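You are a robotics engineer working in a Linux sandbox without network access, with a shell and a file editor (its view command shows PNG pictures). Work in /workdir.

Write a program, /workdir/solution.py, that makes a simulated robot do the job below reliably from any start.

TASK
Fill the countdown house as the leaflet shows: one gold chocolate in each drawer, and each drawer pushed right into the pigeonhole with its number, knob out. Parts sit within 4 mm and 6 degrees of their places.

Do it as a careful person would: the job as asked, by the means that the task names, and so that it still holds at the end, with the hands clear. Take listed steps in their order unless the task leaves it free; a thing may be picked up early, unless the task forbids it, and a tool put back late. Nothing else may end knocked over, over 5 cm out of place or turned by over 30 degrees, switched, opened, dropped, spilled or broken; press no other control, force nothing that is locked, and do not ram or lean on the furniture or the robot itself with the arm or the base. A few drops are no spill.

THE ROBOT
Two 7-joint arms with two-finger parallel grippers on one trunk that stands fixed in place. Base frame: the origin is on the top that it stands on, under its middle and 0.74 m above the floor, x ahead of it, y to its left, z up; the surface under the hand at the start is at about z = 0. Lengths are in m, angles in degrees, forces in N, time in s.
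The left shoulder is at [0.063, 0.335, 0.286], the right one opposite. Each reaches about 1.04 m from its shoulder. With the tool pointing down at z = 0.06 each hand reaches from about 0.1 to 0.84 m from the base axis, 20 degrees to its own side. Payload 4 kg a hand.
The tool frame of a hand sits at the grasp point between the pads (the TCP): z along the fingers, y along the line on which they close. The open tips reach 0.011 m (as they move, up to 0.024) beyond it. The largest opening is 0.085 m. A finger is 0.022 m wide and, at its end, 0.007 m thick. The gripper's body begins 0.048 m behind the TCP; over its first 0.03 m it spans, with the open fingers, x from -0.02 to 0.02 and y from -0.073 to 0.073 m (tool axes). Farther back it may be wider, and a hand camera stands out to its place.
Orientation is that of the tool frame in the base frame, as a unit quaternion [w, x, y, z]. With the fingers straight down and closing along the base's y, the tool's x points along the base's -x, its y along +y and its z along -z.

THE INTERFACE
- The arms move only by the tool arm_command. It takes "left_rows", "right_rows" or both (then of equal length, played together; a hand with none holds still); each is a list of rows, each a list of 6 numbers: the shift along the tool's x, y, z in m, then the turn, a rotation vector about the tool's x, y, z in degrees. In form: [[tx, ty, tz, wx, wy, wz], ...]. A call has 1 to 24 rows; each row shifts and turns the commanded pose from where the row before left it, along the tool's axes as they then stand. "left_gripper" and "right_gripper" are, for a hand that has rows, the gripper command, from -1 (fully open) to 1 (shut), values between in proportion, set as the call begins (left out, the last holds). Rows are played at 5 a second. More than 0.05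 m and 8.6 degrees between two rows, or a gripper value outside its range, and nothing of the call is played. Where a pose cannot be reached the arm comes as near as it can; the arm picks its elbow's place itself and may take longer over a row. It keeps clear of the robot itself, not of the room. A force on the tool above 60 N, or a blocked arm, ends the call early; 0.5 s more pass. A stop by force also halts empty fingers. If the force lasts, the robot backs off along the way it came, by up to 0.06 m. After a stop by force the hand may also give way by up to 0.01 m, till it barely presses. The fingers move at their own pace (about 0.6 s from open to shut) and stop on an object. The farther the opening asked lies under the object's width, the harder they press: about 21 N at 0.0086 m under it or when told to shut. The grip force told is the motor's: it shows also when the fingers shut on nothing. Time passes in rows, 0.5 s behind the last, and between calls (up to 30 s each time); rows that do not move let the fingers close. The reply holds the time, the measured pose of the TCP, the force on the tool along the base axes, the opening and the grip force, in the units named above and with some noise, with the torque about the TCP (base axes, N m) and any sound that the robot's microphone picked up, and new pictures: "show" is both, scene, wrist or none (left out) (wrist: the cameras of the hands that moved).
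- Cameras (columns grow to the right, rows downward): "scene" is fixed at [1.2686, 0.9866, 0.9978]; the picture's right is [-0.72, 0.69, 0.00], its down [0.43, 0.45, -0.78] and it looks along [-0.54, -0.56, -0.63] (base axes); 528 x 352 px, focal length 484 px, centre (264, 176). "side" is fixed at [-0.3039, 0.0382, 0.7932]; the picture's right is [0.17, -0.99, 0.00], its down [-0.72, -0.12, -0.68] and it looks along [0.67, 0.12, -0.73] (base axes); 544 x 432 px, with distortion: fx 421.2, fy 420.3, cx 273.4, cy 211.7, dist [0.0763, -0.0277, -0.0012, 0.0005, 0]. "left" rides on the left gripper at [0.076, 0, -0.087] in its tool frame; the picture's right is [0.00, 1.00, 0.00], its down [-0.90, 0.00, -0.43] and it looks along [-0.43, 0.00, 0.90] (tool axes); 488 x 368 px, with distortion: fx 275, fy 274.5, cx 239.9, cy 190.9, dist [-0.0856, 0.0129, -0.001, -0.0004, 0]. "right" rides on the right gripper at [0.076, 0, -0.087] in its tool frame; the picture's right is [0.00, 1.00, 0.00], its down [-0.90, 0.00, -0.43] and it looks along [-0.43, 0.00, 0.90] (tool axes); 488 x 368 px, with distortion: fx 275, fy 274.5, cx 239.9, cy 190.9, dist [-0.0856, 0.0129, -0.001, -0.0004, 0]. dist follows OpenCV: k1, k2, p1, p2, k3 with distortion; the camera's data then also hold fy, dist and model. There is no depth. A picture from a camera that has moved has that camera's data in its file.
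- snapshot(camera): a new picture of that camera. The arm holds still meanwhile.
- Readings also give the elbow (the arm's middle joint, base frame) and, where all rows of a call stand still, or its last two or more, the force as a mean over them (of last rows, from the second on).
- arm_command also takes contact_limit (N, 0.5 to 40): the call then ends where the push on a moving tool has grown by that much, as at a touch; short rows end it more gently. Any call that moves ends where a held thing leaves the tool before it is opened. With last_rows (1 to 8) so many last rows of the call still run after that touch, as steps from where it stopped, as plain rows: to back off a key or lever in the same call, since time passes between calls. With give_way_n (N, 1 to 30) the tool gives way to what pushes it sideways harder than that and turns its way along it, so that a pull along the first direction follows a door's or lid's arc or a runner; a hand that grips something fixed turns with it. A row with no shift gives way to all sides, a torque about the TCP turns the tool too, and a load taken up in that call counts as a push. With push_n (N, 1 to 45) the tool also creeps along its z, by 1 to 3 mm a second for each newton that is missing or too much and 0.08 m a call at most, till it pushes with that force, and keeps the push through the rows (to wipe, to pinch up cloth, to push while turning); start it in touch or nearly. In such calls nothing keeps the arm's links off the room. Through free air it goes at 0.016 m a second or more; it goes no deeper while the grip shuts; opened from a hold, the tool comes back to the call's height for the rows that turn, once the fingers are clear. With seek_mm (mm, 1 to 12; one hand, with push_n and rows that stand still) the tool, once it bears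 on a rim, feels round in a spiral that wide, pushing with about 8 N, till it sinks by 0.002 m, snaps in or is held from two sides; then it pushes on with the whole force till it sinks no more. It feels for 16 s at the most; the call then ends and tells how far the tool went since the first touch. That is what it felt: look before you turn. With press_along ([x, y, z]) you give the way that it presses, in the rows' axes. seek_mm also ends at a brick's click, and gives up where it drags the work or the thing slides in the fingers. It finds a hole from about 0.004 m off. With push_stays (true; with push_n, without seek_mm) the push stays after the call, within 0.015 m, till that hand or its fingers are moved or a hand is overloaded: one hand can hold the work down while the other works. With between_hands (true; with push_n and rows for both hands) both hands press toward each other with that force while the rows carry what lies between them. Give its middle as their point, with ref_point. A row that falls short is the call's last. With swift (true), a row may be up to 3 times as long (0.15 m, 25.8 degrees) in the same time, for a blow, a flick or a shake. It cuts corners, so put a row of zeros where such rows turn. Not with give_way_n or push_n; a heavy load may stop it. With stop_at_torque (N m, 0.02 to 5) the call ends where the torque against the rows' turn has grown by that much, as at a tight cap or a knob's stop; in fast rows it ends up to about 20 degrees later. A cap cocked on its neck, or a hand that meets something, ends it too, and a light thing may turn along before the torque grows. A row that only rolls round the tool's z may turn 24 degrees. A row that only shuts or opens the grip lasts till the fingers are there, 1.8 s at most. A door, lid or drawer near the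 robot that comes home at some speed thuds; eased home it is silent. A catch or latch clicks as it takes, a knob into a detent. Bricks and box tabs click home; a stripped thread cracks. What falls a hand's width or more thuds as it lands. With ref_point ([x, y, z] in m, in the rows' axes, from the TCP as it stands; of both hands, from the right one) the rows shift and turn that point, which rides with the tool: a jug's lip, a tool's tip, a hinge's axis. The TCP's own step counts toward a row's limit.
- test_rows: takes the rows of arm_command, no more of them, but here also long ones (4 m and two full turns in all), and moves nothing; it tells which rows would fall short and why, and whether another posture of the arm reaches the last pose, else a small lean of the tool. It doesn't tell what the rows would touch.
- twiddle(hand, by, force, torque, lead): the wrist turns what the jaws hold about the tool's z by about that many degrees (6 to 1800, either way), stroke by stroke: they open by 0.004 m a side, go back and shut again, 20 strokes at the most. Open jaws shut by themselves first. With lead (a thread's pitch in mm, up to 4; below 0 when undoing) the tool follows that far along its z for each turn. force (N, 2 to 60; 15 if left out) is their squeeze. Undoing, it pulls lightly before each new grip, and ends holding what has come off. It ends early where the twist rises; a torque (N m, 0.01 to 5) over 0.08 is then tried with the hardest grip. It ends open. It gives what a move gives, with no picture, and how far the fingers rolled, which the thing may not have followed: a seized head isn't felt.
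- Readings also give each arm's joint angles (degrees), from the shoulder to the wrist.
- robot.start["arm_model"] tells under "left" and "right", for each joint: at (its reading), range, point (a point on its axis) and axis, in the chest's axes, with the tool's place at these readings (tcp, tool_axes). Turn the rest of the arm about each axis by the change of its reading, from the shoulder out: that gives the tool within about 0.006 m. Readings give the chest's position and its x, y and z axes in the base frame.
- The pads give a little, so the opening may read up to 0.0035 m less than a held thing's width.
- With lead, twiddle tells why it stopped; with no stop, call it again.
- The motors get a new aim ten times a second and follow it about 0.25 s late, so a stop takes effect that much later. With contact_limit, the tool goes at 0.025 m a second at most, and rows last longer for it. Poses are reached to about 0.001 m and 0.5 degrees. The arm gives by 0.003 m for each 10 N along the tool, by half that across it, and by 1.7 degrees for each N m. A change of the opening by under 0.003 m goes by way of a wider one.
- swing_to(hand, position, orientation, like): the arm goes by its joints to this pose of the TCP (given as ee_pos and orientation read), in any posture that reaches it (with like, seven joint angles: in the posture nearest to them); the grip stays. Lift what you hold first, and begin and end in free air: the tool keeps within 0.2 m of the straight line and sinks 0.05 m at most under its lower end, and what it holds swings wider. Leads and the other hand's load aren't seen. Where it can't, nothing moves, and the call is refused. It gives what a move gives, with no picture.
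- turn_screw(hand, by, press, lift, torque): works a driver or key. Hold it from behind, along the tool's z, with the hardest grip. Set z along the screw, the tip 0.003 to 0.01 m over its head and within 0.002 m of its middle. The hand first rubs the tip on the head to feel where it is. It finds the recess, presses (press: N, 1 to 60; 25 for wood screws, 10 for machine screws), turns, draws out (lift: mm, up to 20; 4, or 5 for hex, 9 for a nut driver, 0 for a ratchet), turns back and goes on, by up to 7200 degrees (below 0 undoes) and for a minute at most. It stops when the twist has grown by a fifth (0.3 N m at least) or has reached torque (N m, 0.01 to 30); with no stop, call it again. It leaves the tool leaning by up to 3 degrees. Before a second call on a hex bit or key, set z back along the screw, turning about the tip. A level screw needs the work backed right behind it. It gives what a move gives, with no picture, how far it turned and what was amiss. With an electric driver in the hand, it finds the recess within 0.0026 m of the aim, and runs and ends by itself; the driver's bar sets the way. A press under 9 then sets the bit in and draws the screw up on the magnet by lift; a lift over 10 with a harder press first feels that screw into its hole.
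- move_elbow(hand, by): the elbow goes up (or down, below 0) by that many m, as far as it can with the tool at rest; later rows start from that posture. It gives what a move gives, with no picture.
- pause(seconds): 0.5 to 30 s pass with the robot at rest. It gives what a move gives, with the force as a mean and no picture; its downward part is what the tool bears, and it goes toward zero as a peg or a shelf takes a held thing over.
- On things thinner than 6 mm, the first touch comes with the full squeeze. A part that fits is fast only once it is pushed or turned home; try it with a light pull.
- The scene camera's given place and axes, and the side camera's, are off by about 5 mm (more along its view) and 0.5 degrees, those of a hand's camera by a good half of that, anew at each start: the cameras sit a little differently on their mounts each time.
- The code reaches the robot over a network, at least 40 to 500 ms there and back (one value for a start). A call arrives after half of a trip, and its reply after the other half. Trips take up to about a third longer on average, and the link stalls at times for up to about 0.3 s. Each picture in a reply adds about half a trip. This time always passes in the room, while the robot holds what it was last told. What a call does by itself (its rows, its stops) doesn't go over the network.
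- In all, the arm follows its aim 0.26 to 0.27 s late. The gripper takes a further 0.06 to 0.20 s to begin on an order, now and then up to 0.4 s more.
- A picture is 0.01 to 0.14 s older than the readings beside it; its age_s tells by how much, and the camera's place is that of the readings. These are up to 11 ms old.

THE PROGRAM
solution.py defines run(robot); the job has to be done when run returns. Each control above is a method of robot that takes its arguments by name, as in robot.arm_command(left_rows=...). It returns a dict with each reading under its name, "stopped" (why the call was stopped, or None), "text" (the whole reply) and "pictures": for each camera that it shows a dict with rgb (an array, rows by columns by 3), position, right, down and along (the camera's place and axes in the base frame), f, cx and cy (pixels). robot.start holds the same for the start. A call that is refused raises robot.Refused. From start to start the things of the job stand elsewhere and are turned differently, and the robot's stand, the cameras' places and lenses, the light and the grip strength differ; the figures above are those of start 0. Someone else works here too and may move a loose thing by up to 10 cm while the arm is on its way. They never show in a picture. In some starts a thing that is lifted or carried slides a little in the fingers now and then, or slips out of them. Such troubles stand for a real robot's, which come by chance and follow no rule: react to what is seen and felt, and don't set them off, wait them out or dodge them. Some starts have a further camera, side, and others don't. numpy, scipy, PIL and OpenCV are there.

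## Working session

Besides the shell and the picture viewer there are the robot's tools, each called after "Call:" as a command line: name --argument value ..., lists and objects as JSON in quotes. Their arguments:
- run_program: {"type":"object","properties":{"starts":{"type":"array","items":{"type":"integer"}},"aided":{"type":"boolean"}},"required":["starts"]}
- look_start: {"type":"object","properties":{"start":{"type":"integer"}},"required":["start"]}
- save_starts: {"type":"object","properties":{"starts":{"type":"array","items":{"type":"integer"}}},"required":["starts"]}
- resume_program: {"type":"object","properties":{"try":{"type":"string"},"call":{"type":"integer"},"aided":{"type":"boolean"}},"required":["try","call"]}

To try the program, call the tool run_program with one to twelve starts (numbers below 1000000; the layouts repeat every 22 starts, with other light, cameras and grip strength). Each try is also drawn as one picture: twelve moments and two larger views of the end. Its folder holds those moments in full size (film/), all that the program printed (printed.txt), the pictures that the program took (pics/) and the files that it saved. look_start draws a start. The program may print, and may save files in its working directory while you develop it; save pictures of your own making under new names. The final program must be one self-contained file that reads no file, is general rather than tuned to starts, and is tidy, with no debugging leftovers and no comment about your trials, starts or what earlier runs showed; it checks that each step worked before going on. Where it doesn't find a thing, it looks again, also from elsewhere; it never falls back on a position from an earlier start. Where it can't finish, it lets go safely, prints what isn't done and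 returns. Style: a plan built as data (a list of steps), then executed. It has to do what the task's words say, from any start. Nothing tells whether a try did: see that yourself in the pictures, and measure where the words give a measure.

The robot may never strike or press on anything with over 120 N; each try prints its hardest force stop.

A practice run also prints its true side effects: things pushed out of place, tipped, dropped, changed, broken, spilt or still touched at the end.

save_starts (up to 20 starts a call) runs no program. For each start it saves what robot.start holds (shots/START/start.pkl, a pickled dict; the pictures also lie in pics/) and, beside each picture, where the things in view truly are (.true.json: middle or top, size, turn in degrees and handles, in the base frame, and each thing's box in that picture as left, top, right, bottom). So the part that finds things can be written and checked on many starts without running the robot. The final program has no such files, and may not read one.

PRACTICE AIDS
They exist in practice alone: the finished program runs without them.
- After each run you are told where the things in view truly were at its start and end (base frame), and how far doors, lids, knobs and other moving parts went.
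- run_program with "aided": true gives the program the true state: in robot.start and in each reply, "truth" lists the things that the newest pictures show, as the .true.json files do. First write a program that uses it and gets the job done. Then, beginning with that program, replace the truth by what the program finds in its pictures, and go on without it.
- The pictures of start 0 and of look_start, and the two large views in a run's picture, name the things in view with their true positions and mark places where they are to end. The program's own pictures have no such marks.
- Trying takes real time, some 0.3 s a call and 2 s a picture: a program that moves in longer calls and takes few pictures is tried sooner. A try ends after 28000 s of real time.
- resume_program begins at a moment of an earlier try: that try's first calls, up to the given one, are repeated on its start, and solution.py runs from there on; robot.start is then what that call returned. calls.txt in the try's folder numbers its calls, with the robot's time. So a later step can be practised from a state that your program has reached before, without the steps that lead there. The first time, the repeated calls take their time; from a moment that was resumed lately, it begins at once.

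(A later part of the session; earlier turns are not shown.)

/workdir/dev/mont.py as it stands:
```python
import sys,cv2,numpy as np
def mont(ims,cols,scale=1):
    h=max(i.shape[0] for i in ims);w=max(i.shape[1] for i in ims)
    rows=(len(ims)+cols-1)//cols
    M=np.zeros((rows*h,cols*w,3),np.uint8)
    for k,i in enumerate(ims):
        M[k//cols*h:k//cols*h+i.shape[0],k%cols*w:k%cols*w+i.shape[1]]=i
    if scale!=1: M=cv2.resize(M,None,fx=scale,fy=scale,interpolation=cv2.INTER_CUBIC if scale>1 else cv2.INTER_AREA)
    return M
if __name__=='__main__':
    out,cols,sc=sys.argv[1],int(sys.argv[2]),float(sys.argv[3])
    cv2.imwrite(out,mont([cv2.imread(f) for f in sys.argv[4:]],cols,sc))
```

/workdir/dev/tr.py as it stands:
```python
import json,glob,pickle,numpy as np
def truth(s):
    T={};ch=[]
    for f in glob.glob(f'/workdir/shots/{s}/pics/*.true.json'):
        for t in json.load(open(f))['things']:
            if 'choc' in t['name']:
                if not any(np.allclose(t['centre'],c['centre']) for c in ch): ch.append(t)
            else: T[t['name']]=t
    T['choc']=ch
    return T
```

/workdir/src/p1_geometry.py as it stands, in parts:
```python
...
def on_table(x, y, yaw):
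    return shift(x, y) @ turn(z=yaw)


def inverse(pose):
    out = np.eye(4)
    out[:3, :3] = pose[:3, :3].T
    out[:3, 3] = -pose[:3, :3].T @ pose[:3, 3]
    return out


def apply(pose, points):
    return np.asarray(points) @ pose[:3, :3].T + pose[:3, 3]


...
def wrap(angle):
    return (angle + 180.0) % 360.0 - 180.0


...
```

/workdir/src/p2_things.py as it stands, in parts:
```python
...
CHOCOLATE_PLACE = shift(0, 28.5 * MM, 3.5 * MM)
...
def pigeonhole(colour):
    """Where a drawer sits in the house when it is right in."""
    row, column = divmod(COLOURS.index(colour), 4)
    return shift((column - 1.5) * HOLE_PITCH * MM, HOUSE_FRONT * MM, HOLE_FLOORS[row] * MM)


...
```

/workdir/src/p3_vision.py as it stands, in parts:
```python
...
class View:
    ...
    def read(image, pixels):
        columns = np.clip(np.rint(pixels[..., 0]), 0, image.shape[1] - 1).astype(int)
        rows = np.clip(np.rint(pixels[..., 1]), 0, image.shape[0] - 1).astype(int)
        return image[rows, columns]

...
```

Call:
run_program --starts '[440,441,442,443,444,445,446,447,448,449,450]'

```text
start 440: the program ran to its end; ended at 1670 s after 567 calls; force stops 0; side effects: none; picture: runs/035_start440/film.png
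truly, at the start (base frame, m): countdown house middle [0.389, 0.072, 0.109], turned -180.0 degrees; red little drawer middle [0.726, 0.199, 0.021], turned -177.0 degrees; gold chocolate middle [0.165, 0.187, 0.015], turned 169.0 degrees; orange little drawer middle [0.635, 0.337, 0.021], turned 175.0 degrees; gold chocolate middle [0.112, 0.197, 0.015], turned -151.0 degrees; yellow little drawer middle [0.448, 0.273, 0.021], turned 168.0 degrees; gold chocolate middle [0.059, 0.207, 0.015], turned -111.0 degrees; green little drawer middle [0.835, 0.338, 0.021], turned -145.0 degrees; gold chocolate middle [0.006, 0.217, 0.015], turned -71.0 degrees; teal little drawer middle [0.533, 0.32, 0.021], turned 180.0 degrees; gold chocolate middle [0.155, 0.132, 0.015], turned -31.0 degrees; blue little drawer middle [0.645, 0.202, 0.021], turned 167.0 degrees; gold chocolate middle [0.102, 0.142, 0.015], turned 9.0 degrees; purple little drawer middle [0.72, 0.341, 0.021], turned -174.0 degrees; gold chocolate middle [0.049, 0.152, 0.015], turned 49.0 degrees; pink little drawer middle [0.869, 0.182, 0.021], turned 166.0 degrees
truly, at the end (base frame, m): countdown house middle [0.389, 0.072, 0.109], turned -180.0 degrees; red little drawer middle [0.475, 0.104, 0.107], turned -180.0 degrees; gold chocolate middle [0.474, 0.095, 0.101], turned 170.0 degrees; orange little drawer middle [0.419, 0.104, 0.107], turned 180.0 degrees; gold chocolate middle [0.42, 0.095, 0.101], turned -153.0 degrees; yellow little drawer middle [0.361, 0.104, 0.107], turned -180.0 degrees; gold chocolate middle [0.361, 0.094, 0.051], turned -68.0 degrees; green little drawer middle [0.303, 0.104, 0.107], turned 180.0 degrees; gold chocolate middle [0.302, 0.095, 0.051], turned 47.0 degrees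; teal little drawer middle [0.476, 0.104, 0.057], turned 180.0 degrees; gold chocolate middle [0.359, 0.094, 0.101], turned -9.0 degrees; blue little drawer middle [0.419, 0.103, 0.057], turned -180.0 degrees; gold chocolate middle [0.417, 0.092, 0.051], turned 10.0 degrees; purple little drawer middle [0.36, 0.103, 0.057], turned 180.0 degrees; gold chocolate middle [0.303, 0.094, 0.101], turned 54.0 degrees; pink little drawer middle [0.302, 0.104, 0.057], turned 180.0 degrees
Setback in the step to have the yellow drawer at hand: stopped in row 8 (left hand): the held thing left the tool
Setback in the step to have the green drawer at hand: green is no longer where it was
Setback in the step to have the teal drawer at hand: stopped in row 9 (left hand): the held thing left the tool

start 441: the program ran to its end; ended at 1412 s after 495 calls; force stops 0; side effects: none; picture: runs/035_start441/film.png
truly, at the start (base frame, m): countdown house middle [0.224, -0.126, 0.109], turned 128.0 degrees; red little drawer middle [0.569, -0.312, 0.021], turned 138.0 degrees; gold chocolate middle [0.316, 0.136, 0.015], turned 125.0 degrees; orange little drawer middle [0.616, -0.12, 0.021], turned 132.0 degrees; gold chocolate middle [0.285, 0.18, 0.015], turned 165.0 degrees; yellow little drawer middle [0.454, -0.072, 0.021], turned 137.0 degrees; gold chocolate middle [0.253, 0.224, 0.015], turned -155.0 degrees; green little drawer middle [0.778, -0.282, 0.021], turned 131.0 degrees; gold chocolate middle [0.222, 0.268, 0.015], turned -115.0 degrees; teal little drawer middle [0.483, -0.17, 0.021], turned 134.0 degrees; gold chocolate middle [0.27, 0.103, 0.015], turned -75.0 degrees; blue little drawer middle [0.534, -0.241, 0.021], turned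 127.0 degrees; gold chocolate middle [0.239, 0.147, 0.015], turned -35.0 degrees; purple little drawer middle [0.684, -0.18, 0.021], turned 127.0 degrees; gold chocolate middle [0.208, 0.191, 0.015], turned 5.0 degrees; pink little drawer middle [0.697, -0.393, 0.021], turned 114.0 degrees
truly, at the end (base frame, m): countdown house middle [0.224, -0.126, 0.109], turned 128.0 degrees; red little drawer middle [0.302, -0.176, 0.107], turned 128.0 degrees; gold chocolate middle [0.259, -0.136, 0.101], turned 124.0 degrees; orange little drawer middle [0.267, -0.131, 0.107], turned 128.0 degrees; gold chocolate middle [0.188, -0.043, 0.101], turned 166.0 degrees; yellow little drawer middle [0.23, -0.084, 0.107], turned 128.0 degrees; gold chocolate middle [0.294, -0.182, 0.051], turned -160.0 degrees; green little drawer middle [0.195, -0.037, 0.107], turned 128.0 degrees; gold chocolate middle [0.226, -0.089, 0.051], turned -115.0 degrees; teal little drawer middle [0.302, -0.176, 0.057], turned 128.0 degrees; gold chocolate middle [0.294, -0.181, 0.101], turned -78.0 degrees; blue little drawer middle [0.266, -0.129, 0.057], turned 128.0 degrees; gold chocolate middle [0.222, -0.088, 0.101], turned -70.0 degrees; purple little drawer middle [0.233, -0.083, 0.057], turned 127.0 degrees; gold chocolate middle [0.257, -0.135, 0.051], turned 10.0 degrees; pink little drawer middle [0.196, -0.038, 0.057], turned 128.0 degrees
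Setback in the step to have the purple drawer at hand: stopped in row 20 (right hand): the held thing left the tool

start 442: the program ran to its end; ended at 1249 s after 455 calls; force stops 0; side effects: none; picture: runs/035_start442/film.png
truly, at the start (base frame, m): countdown house middle [0.249, -0.138, 0.109], turned 126.0 degrees; red little drawer middle [0.548, -0.41, 0.021], turned 149.0 degrees; gold chocolate middle [0.315, 0.142, 0.015], turned 126.0 degrees; orange little drawer middle [0.615, -0.117, 0.021], turned 140.0 degrees; gold chocolate middle [0.284, 0.186, 0.015], turned 166.0 degrees; yellow little drawer middle [0.401, -0.056, 0.021], turned 104.0 degrees; gold chocolate middle [0.252, 0.23, 0.015], turned -154.0 degrees; green little drawer middle [0.735, -0.288, 0.021], turned 150.0 degrees; gold chocolate middle [0.22, 0.273, 0.015], turned -114.0 degrees; teal little drawer middle [0.512, -0.011, 0.021], turned 156.0 degrees; gold chocolate middle [0.27, 0.109, 0.015], turned -74.0 degrees; blue little drawer middle [0.518, -0.293, 0.021], turned 154.0 degrees; gold chocolate middle [0.238, 0.153, 0.015], turned -34.0 degrees; purple little drawer middle [0.648, -0.244, 0.021], turned 97.0 degrees; gold chocolate middle [0.207, 0.197, 0.015], turned 6.0 degrees; pink little drawer middle [0.622, -0.47, 0.021], turned 161.0 degrees
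truly, at the end (base frame, m): countdown house middle [0.249, -0.138, 0.109], turned 126.0 degrees; red little drawer middle [0.325, -0.189, 0.107], turned 126.0 degrees; gold chocolate middle [0.317, -0.192, 0.101], turned 126.0 degrees; orange little drawer middle [0.291, -0.143, 0.107], turned 126.0 degrees; gold chocolate middle [0.216, -0.055, 0.101], turned 171.0 degrees; yellow little drawer middle [0.257, -0.096, 0.107], turned 126.0 degrees; gold chocolate middle [0.317, -0.193, 0.051], turned -82.0 degrees; green little drawer middle [0.223, -0.049, 0.107], turned 126.0 degrees; gold chocolate middle [0.252, -0.101, 0.051], turned -118.0 degrees; teal little drawer middle [0.325, -0.19, 0.057], turned 126.0 degrees; gold chocolate middle [0.283, -0.147, 0.101], turned -75.0 degrees; blue little drawer middle [0.291, -0.143, 0.057], turned 126.0 degrees; gold chocolate middle [0.249, -0.101, 0.101], turned -10.0 degrees; purple little drawer middle [0.257, -0.096, 0.057], turned 126.0 degrees; gold chocolate middle [0.284, -0.148, 0.051], turned 43.0 degrees; pink little drawer middle [0.223, -0.049, 0.057], turned 126.0 degrees

start 443: the program ran to its end; ended at 1309 s after 487 calls; force stops 0; side effects: none; picture: runs/035_start443/film.png
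truly, at the start (base frame, m): countdown house middle [0.247, -0.14, 0.109], turned 149.0 degrees; red little drawer middle [0.541, -0.333, 0.021], turned 136.0 degrees; gold chocolate middle [0.347, 0.071, 0.015], turned 137.0 degrees; orange little drawer middle [0.62, -0.117, 0.021], turned 125.0 degrees; gold chocolate middle [0.307, 0.108, 0.015], turned 177.0 degrees; yellow little drawer middle [0.421, -0.064, 0.021], turned 150.0 degrees; gold chocolate middle [0.268, 0.145, 0.015], turned -143.0 degrees; green little drawer middle [0.724, -0.421, 0.021], turned 125.0 degrees; gold chocolate middle [0.229, 0.181, 0.015], turned -103.0 degrees; teal little drawer middle [0.511, 0.001, 0.021], turned 141.0 degrees; gold chocolate middle [0.309, 0.03, 0.015], turned -63.0 degrees; blue little drawer middle [0.539, -0.079, 0.021], turned 125.0 degrees; gold chocolate middle [0.269, 0.067, 0.015], turned -23.0 degrees; purple little drawer middle [0.669, -0.194, 0.021], turned 113.0 degrees; gold chocolate middle [0.23, 0.104, 0.015], turned 17.0 degrees; pink little drawer middle [0.645, -0.351, 0.021], turned 147.0 degrees
truly, at the end (base frame, m): countdown house middle [0.247, -0.14, 0.109], turned 149.0 degrees; red little drawer middle [0.337, -0.159, 0.107], turned 149.0 degrees; gold chocolate middle [0.234, -0.106, 0.101], turned 139.0 degrees; orange little drawer middle [0.288, -0.129, 0.107], turned 149.0 degrees; gold chocolate middle [0.332, -0.165, 0.051], turned -174.0 degrees; yellow little drawer middle [0.239, -0.099, 0.107], turned 149.0 degrees; gold chocolate middle [0.184, -0.075, 0.051], turned -139.0 degrees; green little drawer middle [0.188, -0.068, 0.107], turned 149.0 degrees; gold chocolate middle [0.282, -0.135, 0.101], turned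 -105.0 degrees; teal little drawer middle [0.338, -0.158, 0.057], turned 149.0 degrees; gold chocolate middle [0.331, -0.165, 0.101], turned -52.0 degrees; blue little drawer middle [0.288, -0.129, 0.057], turned 149.0 degrees; gold chocolate middle [0.283, -0.137, 0.051], turned -59.0 degrees; purple little drawer middle [0.239, -0.097, 0.057], turned 148.0 degrees; gold chocolate middle [0.234, -0.104, 0.051], turned 15.0 degrees; pink little drawer middle [0.188, -0.068, 0.057], turned 149.0 degrees
Setback in the step to slide the red drawer into its pigeonhole: the chocolate has slid in the red drawer
Setback in the step to slide the teal drawer into its pigeonhole: teal has slid in the fingers
Setback in the step to put a chocolate into the purple drawer: the grip on chocolate 7 failed

start 444: the program ran to its end; ended at 1238 s after 452 calls; force stops 0; side effects: none; picture: runs/035_start444/film.png
truly, at the start (base frame, m): countdown house middle [0.268, -0.162, 0.109], turned 147.0 degrees; red little drawer middle [0.451, -0.302, 0.021], turned 133.0 degrees; gold chocolate middle [0.404, 0.065, 0.015], turned 135.0 degrees; orange little drawer middle [0.597, -0.139, 0.021], turned 132.0 degrees; gold chocolate middle [0.366, 0.104, 0.015], turned 175.0 degrees; yellow little drawer middle [0.415, -0.074, 0.021], turned 146.0 degrees; gold chocolate middle [0.328, 0.142, 0.015], turned -145.0 degrees; green little drawer middle [0.758, -0.303, 0.021], turned 154.0 degrees; gold chocolate middle [0.29, 0.181, 0.015], turned -105.0 degrees; teal little drawer middle [0.521, -0.029, 0.021], turned 141.0 degrees; gold chocolate middle [0.364, 0.026, 0.015], turned -65.0 degrees; blue little drawer middle [0.56, -0.269, 0.021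], turned 125.0 degrees; gold chocolate middle [0.326, 0.065, 0.015], turned -25.0 degrees; purple little drawer middle [0.71, -0.211, 0.021], turned 140.0 degrees; gold chocolate middle [0.288, 0.103, 0.015], turned 15.0 degrees; pink little drawer middle [0.576, -0.438, 0.021], turned 161.0 degrees
truly, at the end (base frame, m): countdown house middle [0.268, -0.162, 0.109], turned 147.0 degrees; red little drawer middle [0.358, -0.184, 0.107], turned 147.0 degrees; gold chocolate middle [0.304, -0.159, 0.101], turned 151.0 degrees; orange little drawer middle [0.31, -0.152, 0.107], turned 147.0 degrees; gold chocolate middle [0.353, -0.191, 0.051], turned 173.0 degrees; yellow little drawer middle [0.26, -0.12, 0.107], turned 147.0 degrees; gold chocolate middle [0.256, -0.127, 0.051], turned -151.0 degrees; green little drawer middle [0.211, -0.088, 0.107], turned 147.0 degrees; gold chocolate middle [0.207, -0.094, 0.051], turned -106.0 degrees; teal little drawer middle [0.358, -0.183, 0.057], turned 145.0 degrees; gold chocolate middle [0.351, -0.19, 0.101], turned -53.0 degrees; blue little drawer middle [0.309, -0.152, 0.057], turned 147.0 degrees; gold chocolate middle [0.255, -0.127, 0.101], turned -24.0 degrees; purple little drawer middle [0.261, -0.119, 0.057], turned 147.0 degrees; gold chocolate middle [0.302, -0.158, 0.051], turned 14.0 degrees; pink little drawer middle [0.212, -0.087, 0.057], turned 147.0 degrees
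Setback in the step to slide the pink drawer into its pigeonhole: pink has slid in the fingers

start 445: the program ran to its end; ended at 1373 s after 505 calls; force stops 0; side effects: none; picture: runs/035_start445/film.png
truly, at the start (base frame, m): countdown house middle [0.222, -0.132, 0.109], turned 153.0 degrees; red little drawer middle [0.508, -0.397, 0.021], turned 160.0 degrees; gold chocolate middle [0.376, 0.104, 0.015], turned 141.0 degrees; orange little drawer middle [0.641, -0.131, 0.021], turned 128.0 degrees; gold chocolate middle [0.334, 0.139, 0.015], turned -179.0 degrees; yellow little drawer middle [0.436, -0.199, 0.021], turned 161.0 degrees; gold chocolate middle [0.292, 0.173, 0.015], turned -139.0 degrees; green little drawer middle [0.751, -0.269, 0.021], turned 128.0 degrees; gold chocolate middle [0.25, 0.207, 0.015], turned -99.0 degrees; teal little drawer middle [0.507, -0.007, 0.021], turned 146.0 degrees; gold chocolate middle [0.34, 0.061, 0.015], turned -59.0 degrees; blue little drawer middle [0.546, -0.211, 0.021], turned 138.0 degrees; gold chocolate middle [0.299, 0.095, 0.015], turned -19.0 degrees; purple little drawer middle [0.597, -0.313, 0.021], turned 117.0 degrees; gold chocolate middle [0.257, 0.129, 0.015], turned 21.0 degrees; pink little drawer middle [0.655, -0.421, 0.021], turned 112.0 degrees
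truly, at the end (base frame, m): countdown house middle [0.222, -0.132, 0.109], turned 153.0 degrees; red little drawer middle [0.314, -0.143, 0.107], turned 153.0 degrees; gold chocolate middle [0.258, -0.124, 0.101], turned 143.0 degrees; orange little drawer middle [0.263, -0.117, 0.107], turned 153.0 degrees; gold chocolate middle [0.308, -0.15, 0.051], turned -145.0 degrees; yellow little drawer middle [0.211, -0.091, 0.107], turned 153.0 degrees; gold chocolate middle [0.205, -0.098, 0.051], turned -142.0 degrees; green little drawer middle [0.16, -0.065, 0.107], turned 153.0 degrees; gold chocolate middle [0.155, -0.073, 0.051], turned -100.0 degrees; teal little drawer middle [0.313, -0.143, 0.057], turned 153.0 degrees; gold chocolate middle [0.31, -0.153, 0.101], turned -56.0 degrees; blue little drawer middle [0.262, -0.117, 0.057], turned 153.0 degrees; gold chocolate middle [0.206, -0.098, 0.101], turned -29.0 degrees; purple little drawer middle [0.21, -0.09, 0.057], turned 153.0 degrees; gold chocolate middle [0.257, -0.127, 0.051], turned 18.0 degrees; pink little drawer middle [0.159, -0.065, 0.057], turned 153.0 degrees

start 446: the program ran to its end; ended at 1233 s after 464 calls; force stops 0; side effects: none; picture: runs/035_start446/film.png
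truly, at the start (base frame, m): countdown house middle [0.242, -0.154, 0.109], turned 140.0 degrees; red little drawer middle [0.453, -0.306, 0.021], turned 176.0 degrees; gold chocolate middle [0.294, 0.161, 0.015], turned 147.0 degrees; orange little drawer middle [0.591, -0.146, 0.021], turned 129.0 degrees; gold chocolate middle [0.249, 0.19, 0.015], turned -173.0 degrees; yellow little drawer middle [0.434, -0.17, 0.021], turned 143.0 degrees; gold chocolate middle [0.204, 0.22, 0.015], turned -133.0 degrees; green little drawer middle [0.745, -0.26, 0.021], turned 115.0 degrees; gold chocolate middle [0.159, 0.25, 0.015], turned -93.0 degrees; teal little drawer middle [0.517, -0.035, 0.021], turned 107.0 degrees; gold chocolate middle [0.263, 0.114, 0.015], turned -53.0 degrees; blue little drawer middle [0.554, -0.255, 0.021], turned 137.0 degrees; gold chocolate middle [0.218, 0.143, 0.015], turned -13.0 degrees; purple little drawer middle [0.686, -0.201, 0.021], turned 130.0 degrees; gold chocolate middle [0.173, 0.173, 0.015], turned 27.0 degrees; pink little drawer middle [0.597, -0.47, 0.021], turned 126.0 degrees
truly, at the end (base frame, m): countdown house middle [0.242, -0.154, 0.109], turned 140.0 degrees; red little drawer middle [0.328, -0.187, 0.107], turned 140.0 degrees; gold chocolate middle [0.278, -0.156, 0.101], turned 147.0 degrees; orange little drawer middle [0.284, -0.149, 0.107], turned 140.0 degrees; gold chocolate middle [0.187, -0.079, 0.101], turned -176.0 degrees; yellow little drawer middle [0.239, -0.111, 0.107], turned 139.0 degrees; gold chocolate middle [0.277, -0.155, 0.051], turned -135.0 degrees; green little drawer middle [0.195, -0.074, 0.107], turned 140.0 degrees; gold chocolate middle [0.191, -0.082, 0.051], turned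 -93.0 degrees; teal little drawer middle [0.327, -0.186, 0.057], turned 140.0 degrees; gold chocolate middle [0.322, -0.193, 0.101], turned -15.0 degrees; blue little drawer middle [0.283, -0.149, 0.057], turned 140.0 degrees; gold chocolate middle [0.234, -0.117, 0.101], turned -49.0 degrees; purple little drawer middle [0.24, -0.112, 0.057], turned 140.0 degrees; gold chocolate middle [0.323, -0.193, 0.051], turned 23.0 degrees; pink little drawer middle [0.195, -0.074, 0.057], turned 140.0 degrees

start 447: the program ran to its end; ended at 1263 s after 451 calls; force stops 0; side effects: none; picture: runs/035_start447/film.png
truly, at the start (base frame, m): countdown house middle [0.258, -0.152, 0.109], turned 121.0 degrees; red little drawer middle [0.43, -0.283, 0.021], turned 154.0 degrees; gold chocolate middle [0.308, 0.148, 0.015], turned 138.0 degrees; orange little drawer middle [0.62, -0.142, 0.021], turned 117.0 degrees; gold chocolate middle [0.268, 0.184, 0.015], turned 178.0 degrees; yellow little drawer middle [0.44, -0.124, 0.021], turned 131.0 degrees; gold chocolate middle [0.228, 0.22, 0.015], turned -142.0 degrees; green little drawer middle [0.732, -0.403, 0.021], turned 113.0 degrees; gold chocolate middle [0.187, 0.256, 0.015], turned -102.0 degrees; teal little drawer middle [0.525, -0.029, 0.021], turned 139.0 degrees; gold chocolate middle [0.271, 0.107, 0.015], turned -62.0 degrees; blue little drawer middle [0.555, -0.262, 0.021], turned 126.0 degrees; gold chocolate middle [0.231, 0.143, 0.015], turned -22.0 degrees; purple little drawer middle [0.718, -0.233, 0.021], turned 132.0 degrees; gold chocolate middle [0.191, 0.179, 0.015], turned 18.0 degrees; pink little drawer middle [0.607, -0.359, 0.021], turned 125.0 degrees
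truly, at the end (base frame, m): countdown house middle [0.257, -0.152, 0.109], turned 121.0 degrees; red little drawer middle [0.329, -0.21, 0.107], turned 121.0 degrees; gold chocolate middle [0.292, -0.167, 0.101], turned 138.0 degrees; orange little drawer middle [0.299, -0.162, 0.107], turned 121.0 degrees; gold chocolate middle [0.231, -0.066, 0.101], turned -179.0 degrees; yellow little drawer middle [0.268, -0.111, 0.107], turned 121.0 degrees; gold chocolate middle [0.29, -0.165, 0.051], turned -141.0 degrees; green little drawer middle [0.239, -0.062, 0.107], turned 121.0 degrees; gold chocolate middle [0.229, -0.066, 0.051], turned -106.0 degrees; teal little drawer middle [0.328, -0.21, 0.057], turned 121.0 degrees; gold chocolate middle [0.321, -0.213, 0.101], turned -95.0 degrees; blue little drawer middle [0.299, -0.161, 0.057], turned 121.0 degrees; gold chocolate middle [0.26, -0.115, 0.101], turned -31.0 degrees; purple little drawer middle [0.27, -0.111, 0.057], turned 121.0 degrees; gold chocolate middle [0.322, -0.218, 0.051], turned -51.0 degrees; pink little drawer middle [0.239, -0.062, 0.057], turned 121.0 degrees
Setback in the step to have the orange drawer at hand: orange is no longer where it was

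start 448: the program ran to its end; ended at 1866 s after 687 calls; force stops 0; side effects: none; picture: runs/035_start448/film.png
truly, at the start (base frame, m): countdown house middle [0.25, -0.147, 0.109], turned 144.0 degrees; red little drawer middle [0.596, -0.301, 0.021], turned 169.0 degrees; gold chocolate middle [0.301, 0.081, 0.015], turned 124.0 degrees; orange little drawer middle [0.636, -0.14, 0.021], turned 141.0 degrees; gold chocolate middle [0.271, 0.126, 0.015], turned 164.0 degrees; yellow little drawer middle [0.479, -0.04, 0.021], turned 124.0 degrees; gold chocolate middle [0.241, 0.171, 0.015], turned -156.0 degrees; green little drawer middle [0.728, -0.261, 0.021], turned 130.0 degrees; gold chocolate middle [0.211, 0.216, 0.015], turned -116.0 degrees; teal little drawer middle [0.412, -0.115, 0.021], turned 143.0 degrees; gold chocolate middle [0.254, 0.05, 0.015], turned -76.0 degrees; blue little drawer middle [0.484, -0.227, 0.021], turned 130.0 degrees; gold chocolate middle [0.225, 0.095, 0.015], turned -36.0 degrees; purple little drawer middle [0.672, -0.207, 0.021], turned 137.0 degrees; gold chocolate middle [0.195, 0.14, 0.015], turned 4.0 degrees; pink little drawer middle [0.685, -0.411, 0.021], turned 103.0 degrees
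truly, at the end (base frame, m): countdown house middle [0.25, -0.147, 0.109], turned 144.0 degrees; red little drawer middle [0.338, -0.173, 0.107], turned 144.0 degrees; gold chocolate middle [0.333, -0.179, 0.101], turned 156.0 degrees; orange little drawer middle [0.291, -0.138, 0.107], turned 145.0 degrees; gold chocolate middle [0.238, -0.111, 0.051], turned 168.0 degrees; yellow little drawer middle [0.245, -0.105, 0.107], turned 144.0 degrees; gold chocolate middle [0.192, -0.078, 0.051], turned -151.0 degrees; green little drawer middle [0.197, -0.071, 0.107], turned 144.0 degrees; gold chocolate middle [0.33, -0.18, 0.051], turned -117.0 degrees; teal little drawer middle [0.337, -0.172, 0.057], turned 144.0 degrees; gold chocolate middle [0.284, -0.143, 0.101], turned -78.0 degrees; blue little drawer middle [0.291, -0.139, 0.057], turned 144.0 degrees; gold chocolate middle [0.239, -0.111, 0.101], turned -21.0 degrees; purple little drawer middle [0.243, -0.104, 0.057], turned 144.0 degrees; gold chocolate middle [0.192, -0.077, 0.101], turned 5.0 degrees; pink little drawer middle [0.197, -0.07, 0.057], turned 144.0 degrees
Setback in the step to put a chocolate into the orange drawer: stopped in row 3 (right hand): the held thing left the tool
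Setback in the step to slide the orange drawer into its pigeonhole: the chocolate has slid in the orange drawer
Setback in the step to slide the orange drawer into its pigeonhole: the chocolate has slid in the orange drawer
Setback in the step to put a chocolate into the green drawer: stopped in row 12 (right hand): the held thing left the tool
Setback in the step to slide the blue drawer into its pigeonhole: blue has slid in the fingers

start 449: the program ran to its end; ended at 1346 s after 519 calls; force stops 0; side effects: none; picture: runs/035_start449/film.png
truly, at the start (base frame, m): countdown house middle [0.227, -0.138, 0.109], turned 138.0 degrees; red little drawer middle [0.547, -0.359, 0.021], turned 141.0 degrees; gold chocolate middle [0.354, 0.08, 0.015], turned 142.0 degrees; orange little drawer middle [0.6, -0.143, 0.021], turned 149.0 degrees; gold chocolate middle [0.311, 0.113, 0.015], turned -178.0 degrees; yellow little drawer middle [0.435, -0.15, 0.021], turned 149.0 degrees; gold chocolate middle [0.269, 0.146, 0.015], turned -138.0 degrees; green little drawer middle [0.74, -0.244, 0.021], turned 134.0 degrees; gold chocolate middle [0.226, 0.18, 0.015], turned -98.0 degrees; teal little drawer middle [0.399, -0.041, 0.021], turned 128.0 degrees; gold chocolate middle [0.319, 0.036, 0.015], turned -58.0 degrees; blue little drawer middle [0.453, -0.26, 0.021], turned 125.0 degrees; gold chocolate middle [0.277, 0.069, 0.015], turned -18.0 degrees; purple little drawer middle [0.62, -0.233, 0.021], turned 134.0 degrees; gold chocolate middle [0.234, 0.102, 0.015], turned 22.0 degrees; pink little drawer middle [0.686, -0.412, 0.021], turned 132.0 degrees
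truly, at the end (base frame, m): countdown house middle [0.227, -0.138, 0.109], turned 138.0 degrees; red little drawer middle [0.313, -0.173, 0.107], turned 138.0 degrees; gold chocolate middle [0.265, -0.142, 0.101], turned 74.0 degrees; orange little drawer middle [0.27, -0.134, 0.107], turned 138.0 degrees; gold chocolate middle [0.177, -0.062, 0.101], turned -177.0 degrees; yellow little drawer middle [0.226, -0.095, 0.107], turned 138.0 degrees; gold chocolate middle [0.263, -0.14, 0.051], turned -124.0 degrees; green little drawer middle [0.184, -0.057, 0.107], turned 138.0 degrees; gold chocolate middle [0.221, -0.103, 0.051], turned -101.0 degrees; teal little drawer middle [0.313, -0.173, 0.057], turned 138.0 degrees; gold chocolate middle [0.309, -0.182, 0.101], turned -119.0 degrees; blue little drawer middle [0.269, -0.134, 0.057], turned 138.0 degrees; gold chocolate middle [0.22, -0.102, 0.101], turned -31.0 degrees; purple little drawer middle [0.227, -0.096, 0.057], turned 138.0 degrees; gold chocolate middle [0.306, -0.181, 0.051], turned 34.0 degrees; pink little drawer middle [0.183, -0.056, 0.057], turned 138.0 degrees
Setback in the step to slide the teal drawer into its pigeonhole: teal has slid in the fingers
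Setback in the step to slide the teal drawer into its pigeonhole: the chocolate has slid in the teal drawer

start 450: the program ran to its end; ended at 1457 s after 501 calls; force stops 0; side effects: none; picture: runs/035_start450/film.png
truly, at the start (base frame, m): countdown house middle [0.211, -0.152, 0.109], turned 157.0 degrees; red little drawer middle [0.588, -0.297, 0.021], turned 115.0 degrees; gold chocolate middle [0.357, 0.036, 0.015], turned 119.0 degrees; orange little drawer middle [0.619, -0.121, 0.021], turned 138.0 degrees; gold chocolate middle [0.331, 0.083, 0.015], turned 159.0 degrees; yellow little drawer middle [0.438, -0.329, 0.021], turned 110.0 degrees; gold chocolate middle [0.305, 0.131, 0.015], turned -161.0 degrees; green little drawer middle [0.76, -0.277, 0.021], turned 131.0 degrees; gold chocolate middle [0.279, 0.178, 0.015], turned -121.0 degrees; teal little drawer middle [0.507, -0.103, 0.021], turned 155.0 degrees; gold chocolate middle [0.308, 0.009, 0.015], turned -81.0 degrees; blue little drawer middle [0.517, -0.244, 0.021], turned 118.0 degrees; gold chocolate middle [0.282, 0.056, 0.015], turned -41.0 degrees; purple little drawer middle [0.66, -0.185, 0.021], turned 135.0 degrees; gold chocolate middle [0.256, 0.104, 0.015], turned -1.0 degrees; pink little drawer middle [0.573, -0.435, 0.021], turned 166.0 degrees
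truly, at the end (base frame, m): countdown house middle [0.211, -0.152, 0.109], turned 157.0 degrees; red little drawer middle [0.303, -0.157, 0.107], turned 156.0 degrees; gold chocolate middle [0.298, -0.165, 0.101], turned 119.0 degrees; orange little drawer middle [0.249, -0.134, 0.107], turned 157.0 degrees; gold chocolate middle [0.299, -0.166, 0.051], turned 126.0 degrees; yellow little drawer middle [0.197, -0.111, 0.107], turned 157.0 degrees; gold chocolate middle [0.139, -0.096, 0.051], turned -159.0 degrees; green little drawer middle [0.144, -0.089, 0.107], turned 157.0 degrees; gold chocolate middle [0.194, -0.12, 0.051], turned -122.0 degrees; teal little drawer middle [0.303, -0.157, 0.057], turned 157.0 degrees; gold chocolate middle [0.245, -0.142, 0.101], turned -81.0 degrees; blue little drawer middle [0.251, -0.135, 0.057], turned 156.0 degrees; gold chocolate middle [0.246, -0.142, 0.051], turned -42.0 degrees; purple little drawer middle [0.196, -0.112, 0.057], turned 157.0 degrees; gold chocolate middle [0.14, -0.097, 0.101], turned 71.0 degrees; pink little drawer middle [0.143, -0.089, 0.057], turned 157.0 degrees
Setback in the step to have the blue drawer at hand: blue is no longer where it was
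Setback in the step to have the blue drawer at hand: the grip on blue failed
Setback in the step to slide the purple drawer into its pigeonhole: there is no room to set purple down
```

```bash
cd /workdir && ls runs/035_start440 runs/035_start440/film; grep -rl "truly" runs/035_start440 2>/dev/null | head; cat dev/end.py; cat runs/035_start448/printed.txt
```

```text
runs/035_start440:
calls.txt
film
film.png
pics
printed.txt
solution.py

runs/035_start440/film:
00_0s.png
01_42s.png
02_107s.png
03_175s.png
04_257s.png
05_402s.png
06_559s.png
07_871s.png
08_1033s.png
09_1207s.png
10_1495s.png
11_1670s.png
"""usage: end.py run : true end state from the last aided view"""
import sys,glob,pickle,numpy as np
exec(open('/workdir/dev/core.py').read())
for d in sorted(glob.glob(f'/workdir/runs/{sys.argv[1]}*')):
    T=pickle.load(open(sorted(glob.glob(d+'/p[0-9]*.pkl'))[-1],'rb'))['truth']
    h=[t for t in T if 'house' in t['name']][0];H=on_table(*h['centre'][:2],h['yaw'])
    out=[]
    for c in COLOURS:
        hole=H@pigeonhole(c)
        dr=[t for t in T if t['name'].startswith(c)]
        s=c[:3]+':'
        if dr:
            o=apply(inverse(hole),dr[0]['centre'])*1000-(0,19.5,21.5); s+='d(%.1f,%.1f)'%(o[0],o[1])
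        ch=[(apply(inverse(hole@CHOCOLATE_PLACE),t['centre'])*1000,t['tilt']) for t in T if 'choc' in t['name']]
        for o,tl in ch:
            if np.abs(o[:2]).max()<25 and 0<o[2]<30: s+='c(%.1f,%.1f%s)'%(o[0],o[1],'' if tl<3 else ' TILT %d'%tl)
        out.append(s)
    print(d[14:],' '.join(out))
Setback in the step to put a chocolate into the orange drawer: stopped in row 3 (right hand): the held thing left the tool
Setback in the step to slide the orange drawer into its pigeonhole: the chocolate has slid in the orange drawer
Setback in the step to slide the orange drawer into its pigeonhole: the chocolate has slid in the orange drawer
Setback in the step to put a chocolate into the green drawer: stopped in row 12 (right hand): the held thing left the tool
Setback in the step to slide the blue drawer into its pigeonhole: blue has slid in the fingers
```

View /workdir/runs/035_start448/film.png

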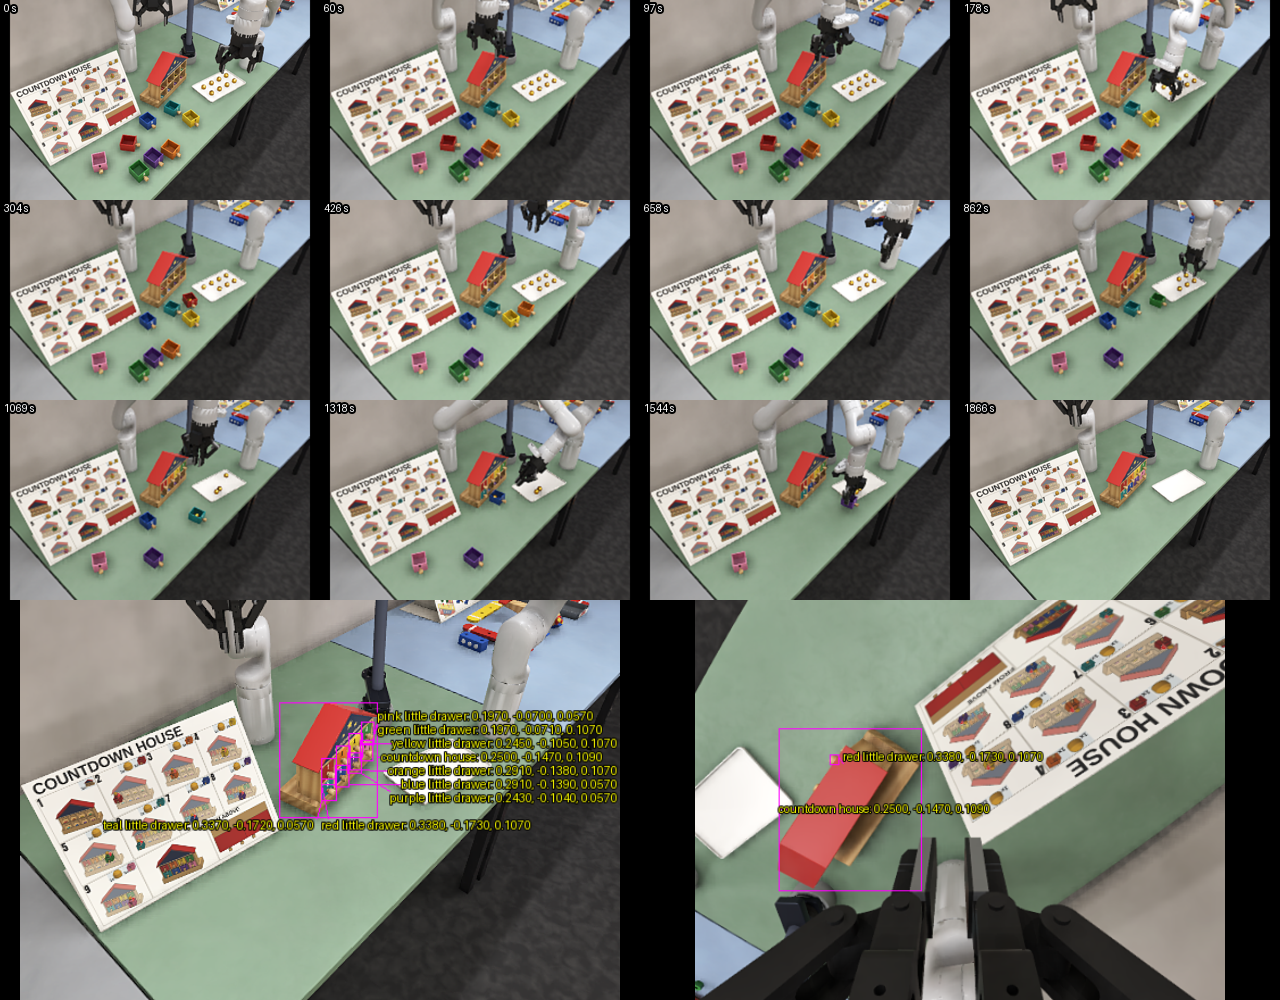

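```bash
cd /workdir && cat > dev/ends.txt <<'EOF'
440 H .389 .072 -180 | red .475 .104 .107 -180; c .474 .095 .101; orange .419 .104 .107 180; c .42 .095 .101; yellow .361 .104 .107 -180; c .361 .094 .051; green .303 .104 .107 180; c .302 .095 .051; teal .476 .104 .057 180; c .359 .094 .101; blue .419 .103 .057 -180; c .417 .092 .051; purple .36 .103 .057 180; c .303 .094 .101; pink .302 .104 .057 180
441 H .224 -.126 128 | red .302 -.176 .107 128; c .259 -.136 .101; orange .267 -.131 .107 128; c .188 -.043 .101; yellow .23 -.084 .107 128; c .294 -.182 .051; green .195 -.037 .107 128; c .226 -.089 .051; teal .302 -.176 .057 128; c .294 -.181 .101; blue .266 -.129 .057 128; c .222 -.088 .101; purple .233 -.083 .057 127; c .257 -.135 .051; pink .196 -.038 .057 128
442 H .249 -.138 126 | red .325 -.189 .107 126; c .317 -.192 .101; orange .291 -.143 .107 126; c .216 -.055 .101; yellow .257 -.096 .107 126; c .317 -.193 .051; green .223 -.049 .107 126; c .252 -.101 .051; teal .325 -.19 .057 126; c .283 -.147 .101; blue .291 -.143 .057 126; c .249 -.101 .101; purple .257 -.096 .057 126; c .284 -.148 .051; pink .223 -.049 .057 126
443 H .247 -.14 149 | red .337 -.159 .107 149; c .234 -.106 .101; orange .288 -.129 .107 149; c .332 -.165 .051; yellow .239 -.099 .107 149; c .184 -.075 .051; green .188 -.068 .107 149; c .282 -.135 .101; teal .338 -.158 .057 149; c .331 -.165 .101; blue .288 -.129 .057 149; c .283 -.137 .051; purple .239 -.097 .057 148; c .234 -.104 .051; pink .188 -.068 .057 149
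444 H .268 -.162 147 | red .358 -.184 .107 147; c .304 -.159 .101; orange .31 -.152 .107 147; c .353 -.191 .051; yellow .26 -.12 .107 147; c .256 -.127 .051; green .211 -.088 .107 147; c .207 -.094 .051; teal .358 -.183 .057 145; c .351 -.19 .101; blue .309 -.152 .057 147; c .255 -.127 .101; purple .261 -.119 .057 147; c .302 -.158 .051; pink .212 -.087 .057 147
445 H .222 -.132 153 | red .314 -.143 .107 153; c .258 -.124 .101; orange .263 -.117 .107 153; c .308 -.15 .051; yellow .211 -.091 .107 153; c .205 -.098 .051; green .16 -.065 .107 153; c .155 -.073 .051; teal .313 -.143 .057 153; c .31 -.153 .101; blue .262 -.117 .057 153; c .206 -.098 .101; purple .21 -.09 .057 153; c .257 -.127 .051; pink .159 -.065 .057 153
446 H .242 -.154 140 | red .328 -.187 .107 140; c .278 -.156 .101; orange .284 -.149 .107 140; c .187 -.079 .101; yellow .239 -.111 .107 139; c .277 -.155 .051; green .195 -.074 .107 140; c .191 -.082 .051; teal .327 -.186 .057 140; c .322 -.193 .101; blue .283 -.149 .057 140; c .234 -.117 .101; purple .24 -.112 .057 140; c .323 -.193 .051; pink .195 -.074 .057 140
447 H .257 -.152 121 | red .329 -.21 .107 121; c .292 -.167 .101; orange .299 -.162 .107 121; c .231 -.066 .101; yellow .268 -.111 .107 121; c .29 -.165 .051; green .239 -.062 .107 121; c .229 -.066 .051; teal .328 -.21 .057 121; c .321 -.213 .101; blue .299 -.161 .057 121; c .26 -.115 .101; purple .27 -.111 .057 121; c .322 -.218 .051; pink .239 -.062 .057 121
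448 H .25 -.147 144 | red .338 -.173 .107 144; c .333 -.179 .101; orange .291 -.138 .107 145; c .238 -.111 .051; yellow .245 -.105 .107 144; c .192 -.078 .051; green .197 -.071 .107 144; c .33 -.18 .051; teal .337 -.172 .057 144; c .284 -.143 .101; blue .291 -.139 .057 144; c .239 -.111 .101; purple .243 -.104 .057 144; c .192 -.077 .101; pink .197 -.07 .057 144
449 H .227 -.138 138 | red .313 -.173 .107 138; c .265 -.142 .101; orange .27 -.134 .107 138; c .177 -.062 .101; yellow .226 -.095 .107 138; c .263 -.14 .051; green .184 -.057 .107 138; c .221 -.103 .051; teal .313 -.173 .057 138; c .309 -.182 .101; blue .269 -.134 .057 138; c .22 -.102 .101; purple .227 -.096 .057 138; c .306 -.181 .051; pink .183 -.056 .057 138
450 H .211 -.152 157 | red .303 -.157 .107 156; c .298 -.165 .101; orange .249 -.134 .107 157; c .299 -.166 .051; yellow .197 -.111 .107 157; c .139 -.096 .051; green .144 -.089 .107 157; c .194 -.12 .051; teal .303 -.157 .057 157; c .245 -.142 .101; blue .251 -.135 .057 156; c .246 -.142 .051; purple .196 -.112 .057 157; c .14 -.097 .101; pink .143 -.089 .057 157
EOF
cat > dev/ends.py <<'EOF'
import sys,numpy as np
exec(open('/workdir/dev/core.py').read())
for line in open('/workdir/dev/ends.txt'):
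    head,rest=line.split('|');n,_,x,y,yaw=head.split();H=on_table(float(x),float(y),float(yaw))
    items=[i.split() for i in rest.split(';')]
    ch=[np.array(i[1:4],float) for i in items if i[0]=='c']
    out=[];dm=am=cm=rm=0;miss=[]
    for i in items:
        if i[0]=='c':continue
        hole=H@pigeonhole(i[0]);p=np.array(i[1:4],float)
        o=apply(inverse(hole),p)*1000-(0,19.5,21.5);dm=max(dm,np.linalg.norm(o));am=max(am,abs(wrap(float(i[4])-float(yaw))))
        cs=[apply(inverse(hole@CHOCOLATE_PLACE),c)*1000 for c in ch];cs=[c for c in cs if np.abs(c[:2]).max()<25 and 0<c[2]<30]
        if len(cs)!=1: miss.append(i[0]);continue
        c=cs[0];cm=max(cm,np.hypot(*c[:2]));rm=max(rm,np.hypot(*(c[:2]-o[:2])))
        if max(np.hypot(*c[:2]),np.hypot(*(c[:2]-o[:2])))>3: out.append('%s d(%.1f,%.1f) c(%.1f,%.1f)'%(i[0],*o[:2],*c[:2]))
    print(n,'drawer max %.1f mm %.0f deg | choc vs house %.1f, vs drawer %.1f | unlisted'%(dm,am,cm,rm),miss,out)
EOF
OMP_NUM_THREADS=1 python dev/ends.py
```

```text
440 drawer max 1.5 mm 0 deg | choc vs house 2.2, vs drawer 2.8 | unlisted ['teal'] []
441 drawer max 2.7 mm 1 deg | choc vs house 2.6, vs drawer 2.0 | unlisted ['pink'] []
442 drawer max 1.3 mm 0 deg | choc vs house 3.6, vs drawer 2.4 | unlisted ['pink'] ['red d(1.1,-0.5) c(3.3,-1.3)']
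443 drawer max 1.8 mm 1 deg | choc vs house 2.3, vs drawer 2.2 | unlisted ['green'] []
444 drawer max 1.7 mm 2 deg | choc vs house 2.7, vs drawer 2.6 | unlisted ['green'] []
445 drawer max 1.5 mm 0 deg | choc vs house 2.4, vs drawer 2.2 | unlisted ['green'] []
446 drawer max 1.7 mm 1 deg | choc vs house 3.3, vs drawer 2.9 | unlisted ['purple'] ['green d(0.4,-0.1) c(3.3,-0.1)']
447 drawer max 1.5 mm 0 deg | choc vs house 3.1, vs drawer 3.8 | unlisted ['purple'] ['teal d(0.7,0.0) c(-3.1,0.3)']
448 drawer max 2.0 mm 1 deg | choc vs house 4.0, vs drawer 2.9 | unlisted ['blue'] ['orange d(1.1,-0.4) c(3.8,-1.2)', 'teal d(1.9,0.1) c(2.9,1.7)']
449 drawer max 1.1 mm 0 deg | choc vs house 3.4, vs drawer 3.1 | unlisted ['pink'] ['red d(-0.3,-0.5) c(-3.4,-0.2)']
450 drawer max 1.4 mm 1 deg | choc vs house 1.8, vs drawer 2.0 | unlisted ['yellow'] []
```

```bash
cd /workdir && ls runs/035_start440/pics | tail -8; tail -12 runs/035_start440/calls.txt | cut -c1-160; python - <<'EOF'
import glob
from PIL import Image, ImageDraw
ims=[]
for d in sorted(glob.glob('/workdir/runs/035_*')):
    im=Image.open(sorted(glob.glob(d+'/film/*.png'))[-1]).convert('RGB')
    im=im.resize((480,320));ImageDraw.Draw(im).text((4,4),d[-3:],fill=(255,255,0));ims.append(im)
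W=Image.new('RGB',(480*4,320*3))
for i,im in enumerate(ims): W.paste(im,(i%4*480,i//4*320))
W.save('/workdir/dev/ends_035.png')
ims=[]
for d in sorted(glob.glob('/workdir/runs/035_*')):
    im=Image.open(sorted(glob.glob(d+'/pics/*.png'))[-1]).convert('RGB')
    im=im.resize((480,360));ImageDraw.Draw(im).text((4,4),d[-3:],fill=(255,255,0));ims.append(im)
W=Image.new('RGB',(480*4,360*3))
for i,im in enumerate(ims): W.paste(im,(i%4*480,i//4*360))
W.save('/workdir/dev/fronts_035.png')
EOF
```

```text
610_left.json
610_left.png
612_left.json
612_left.png
619_left.json
619_left.png
624_left.json
624_left.png
556 1639.4 s arm_command
557 1641.7 s arm_command
558 1643.9 s arm_command
559 1645.4 s arm_command
560 1647.6 s arm_command
561 1648.1 s snapshot
562 1652.0 s arm_command
563 1653.9 s swing_to
564 1656.6 s arm_command
565 1657.1 s snapshot
566 1662.1 s arm_command
567 1669.3 s swing_to
```

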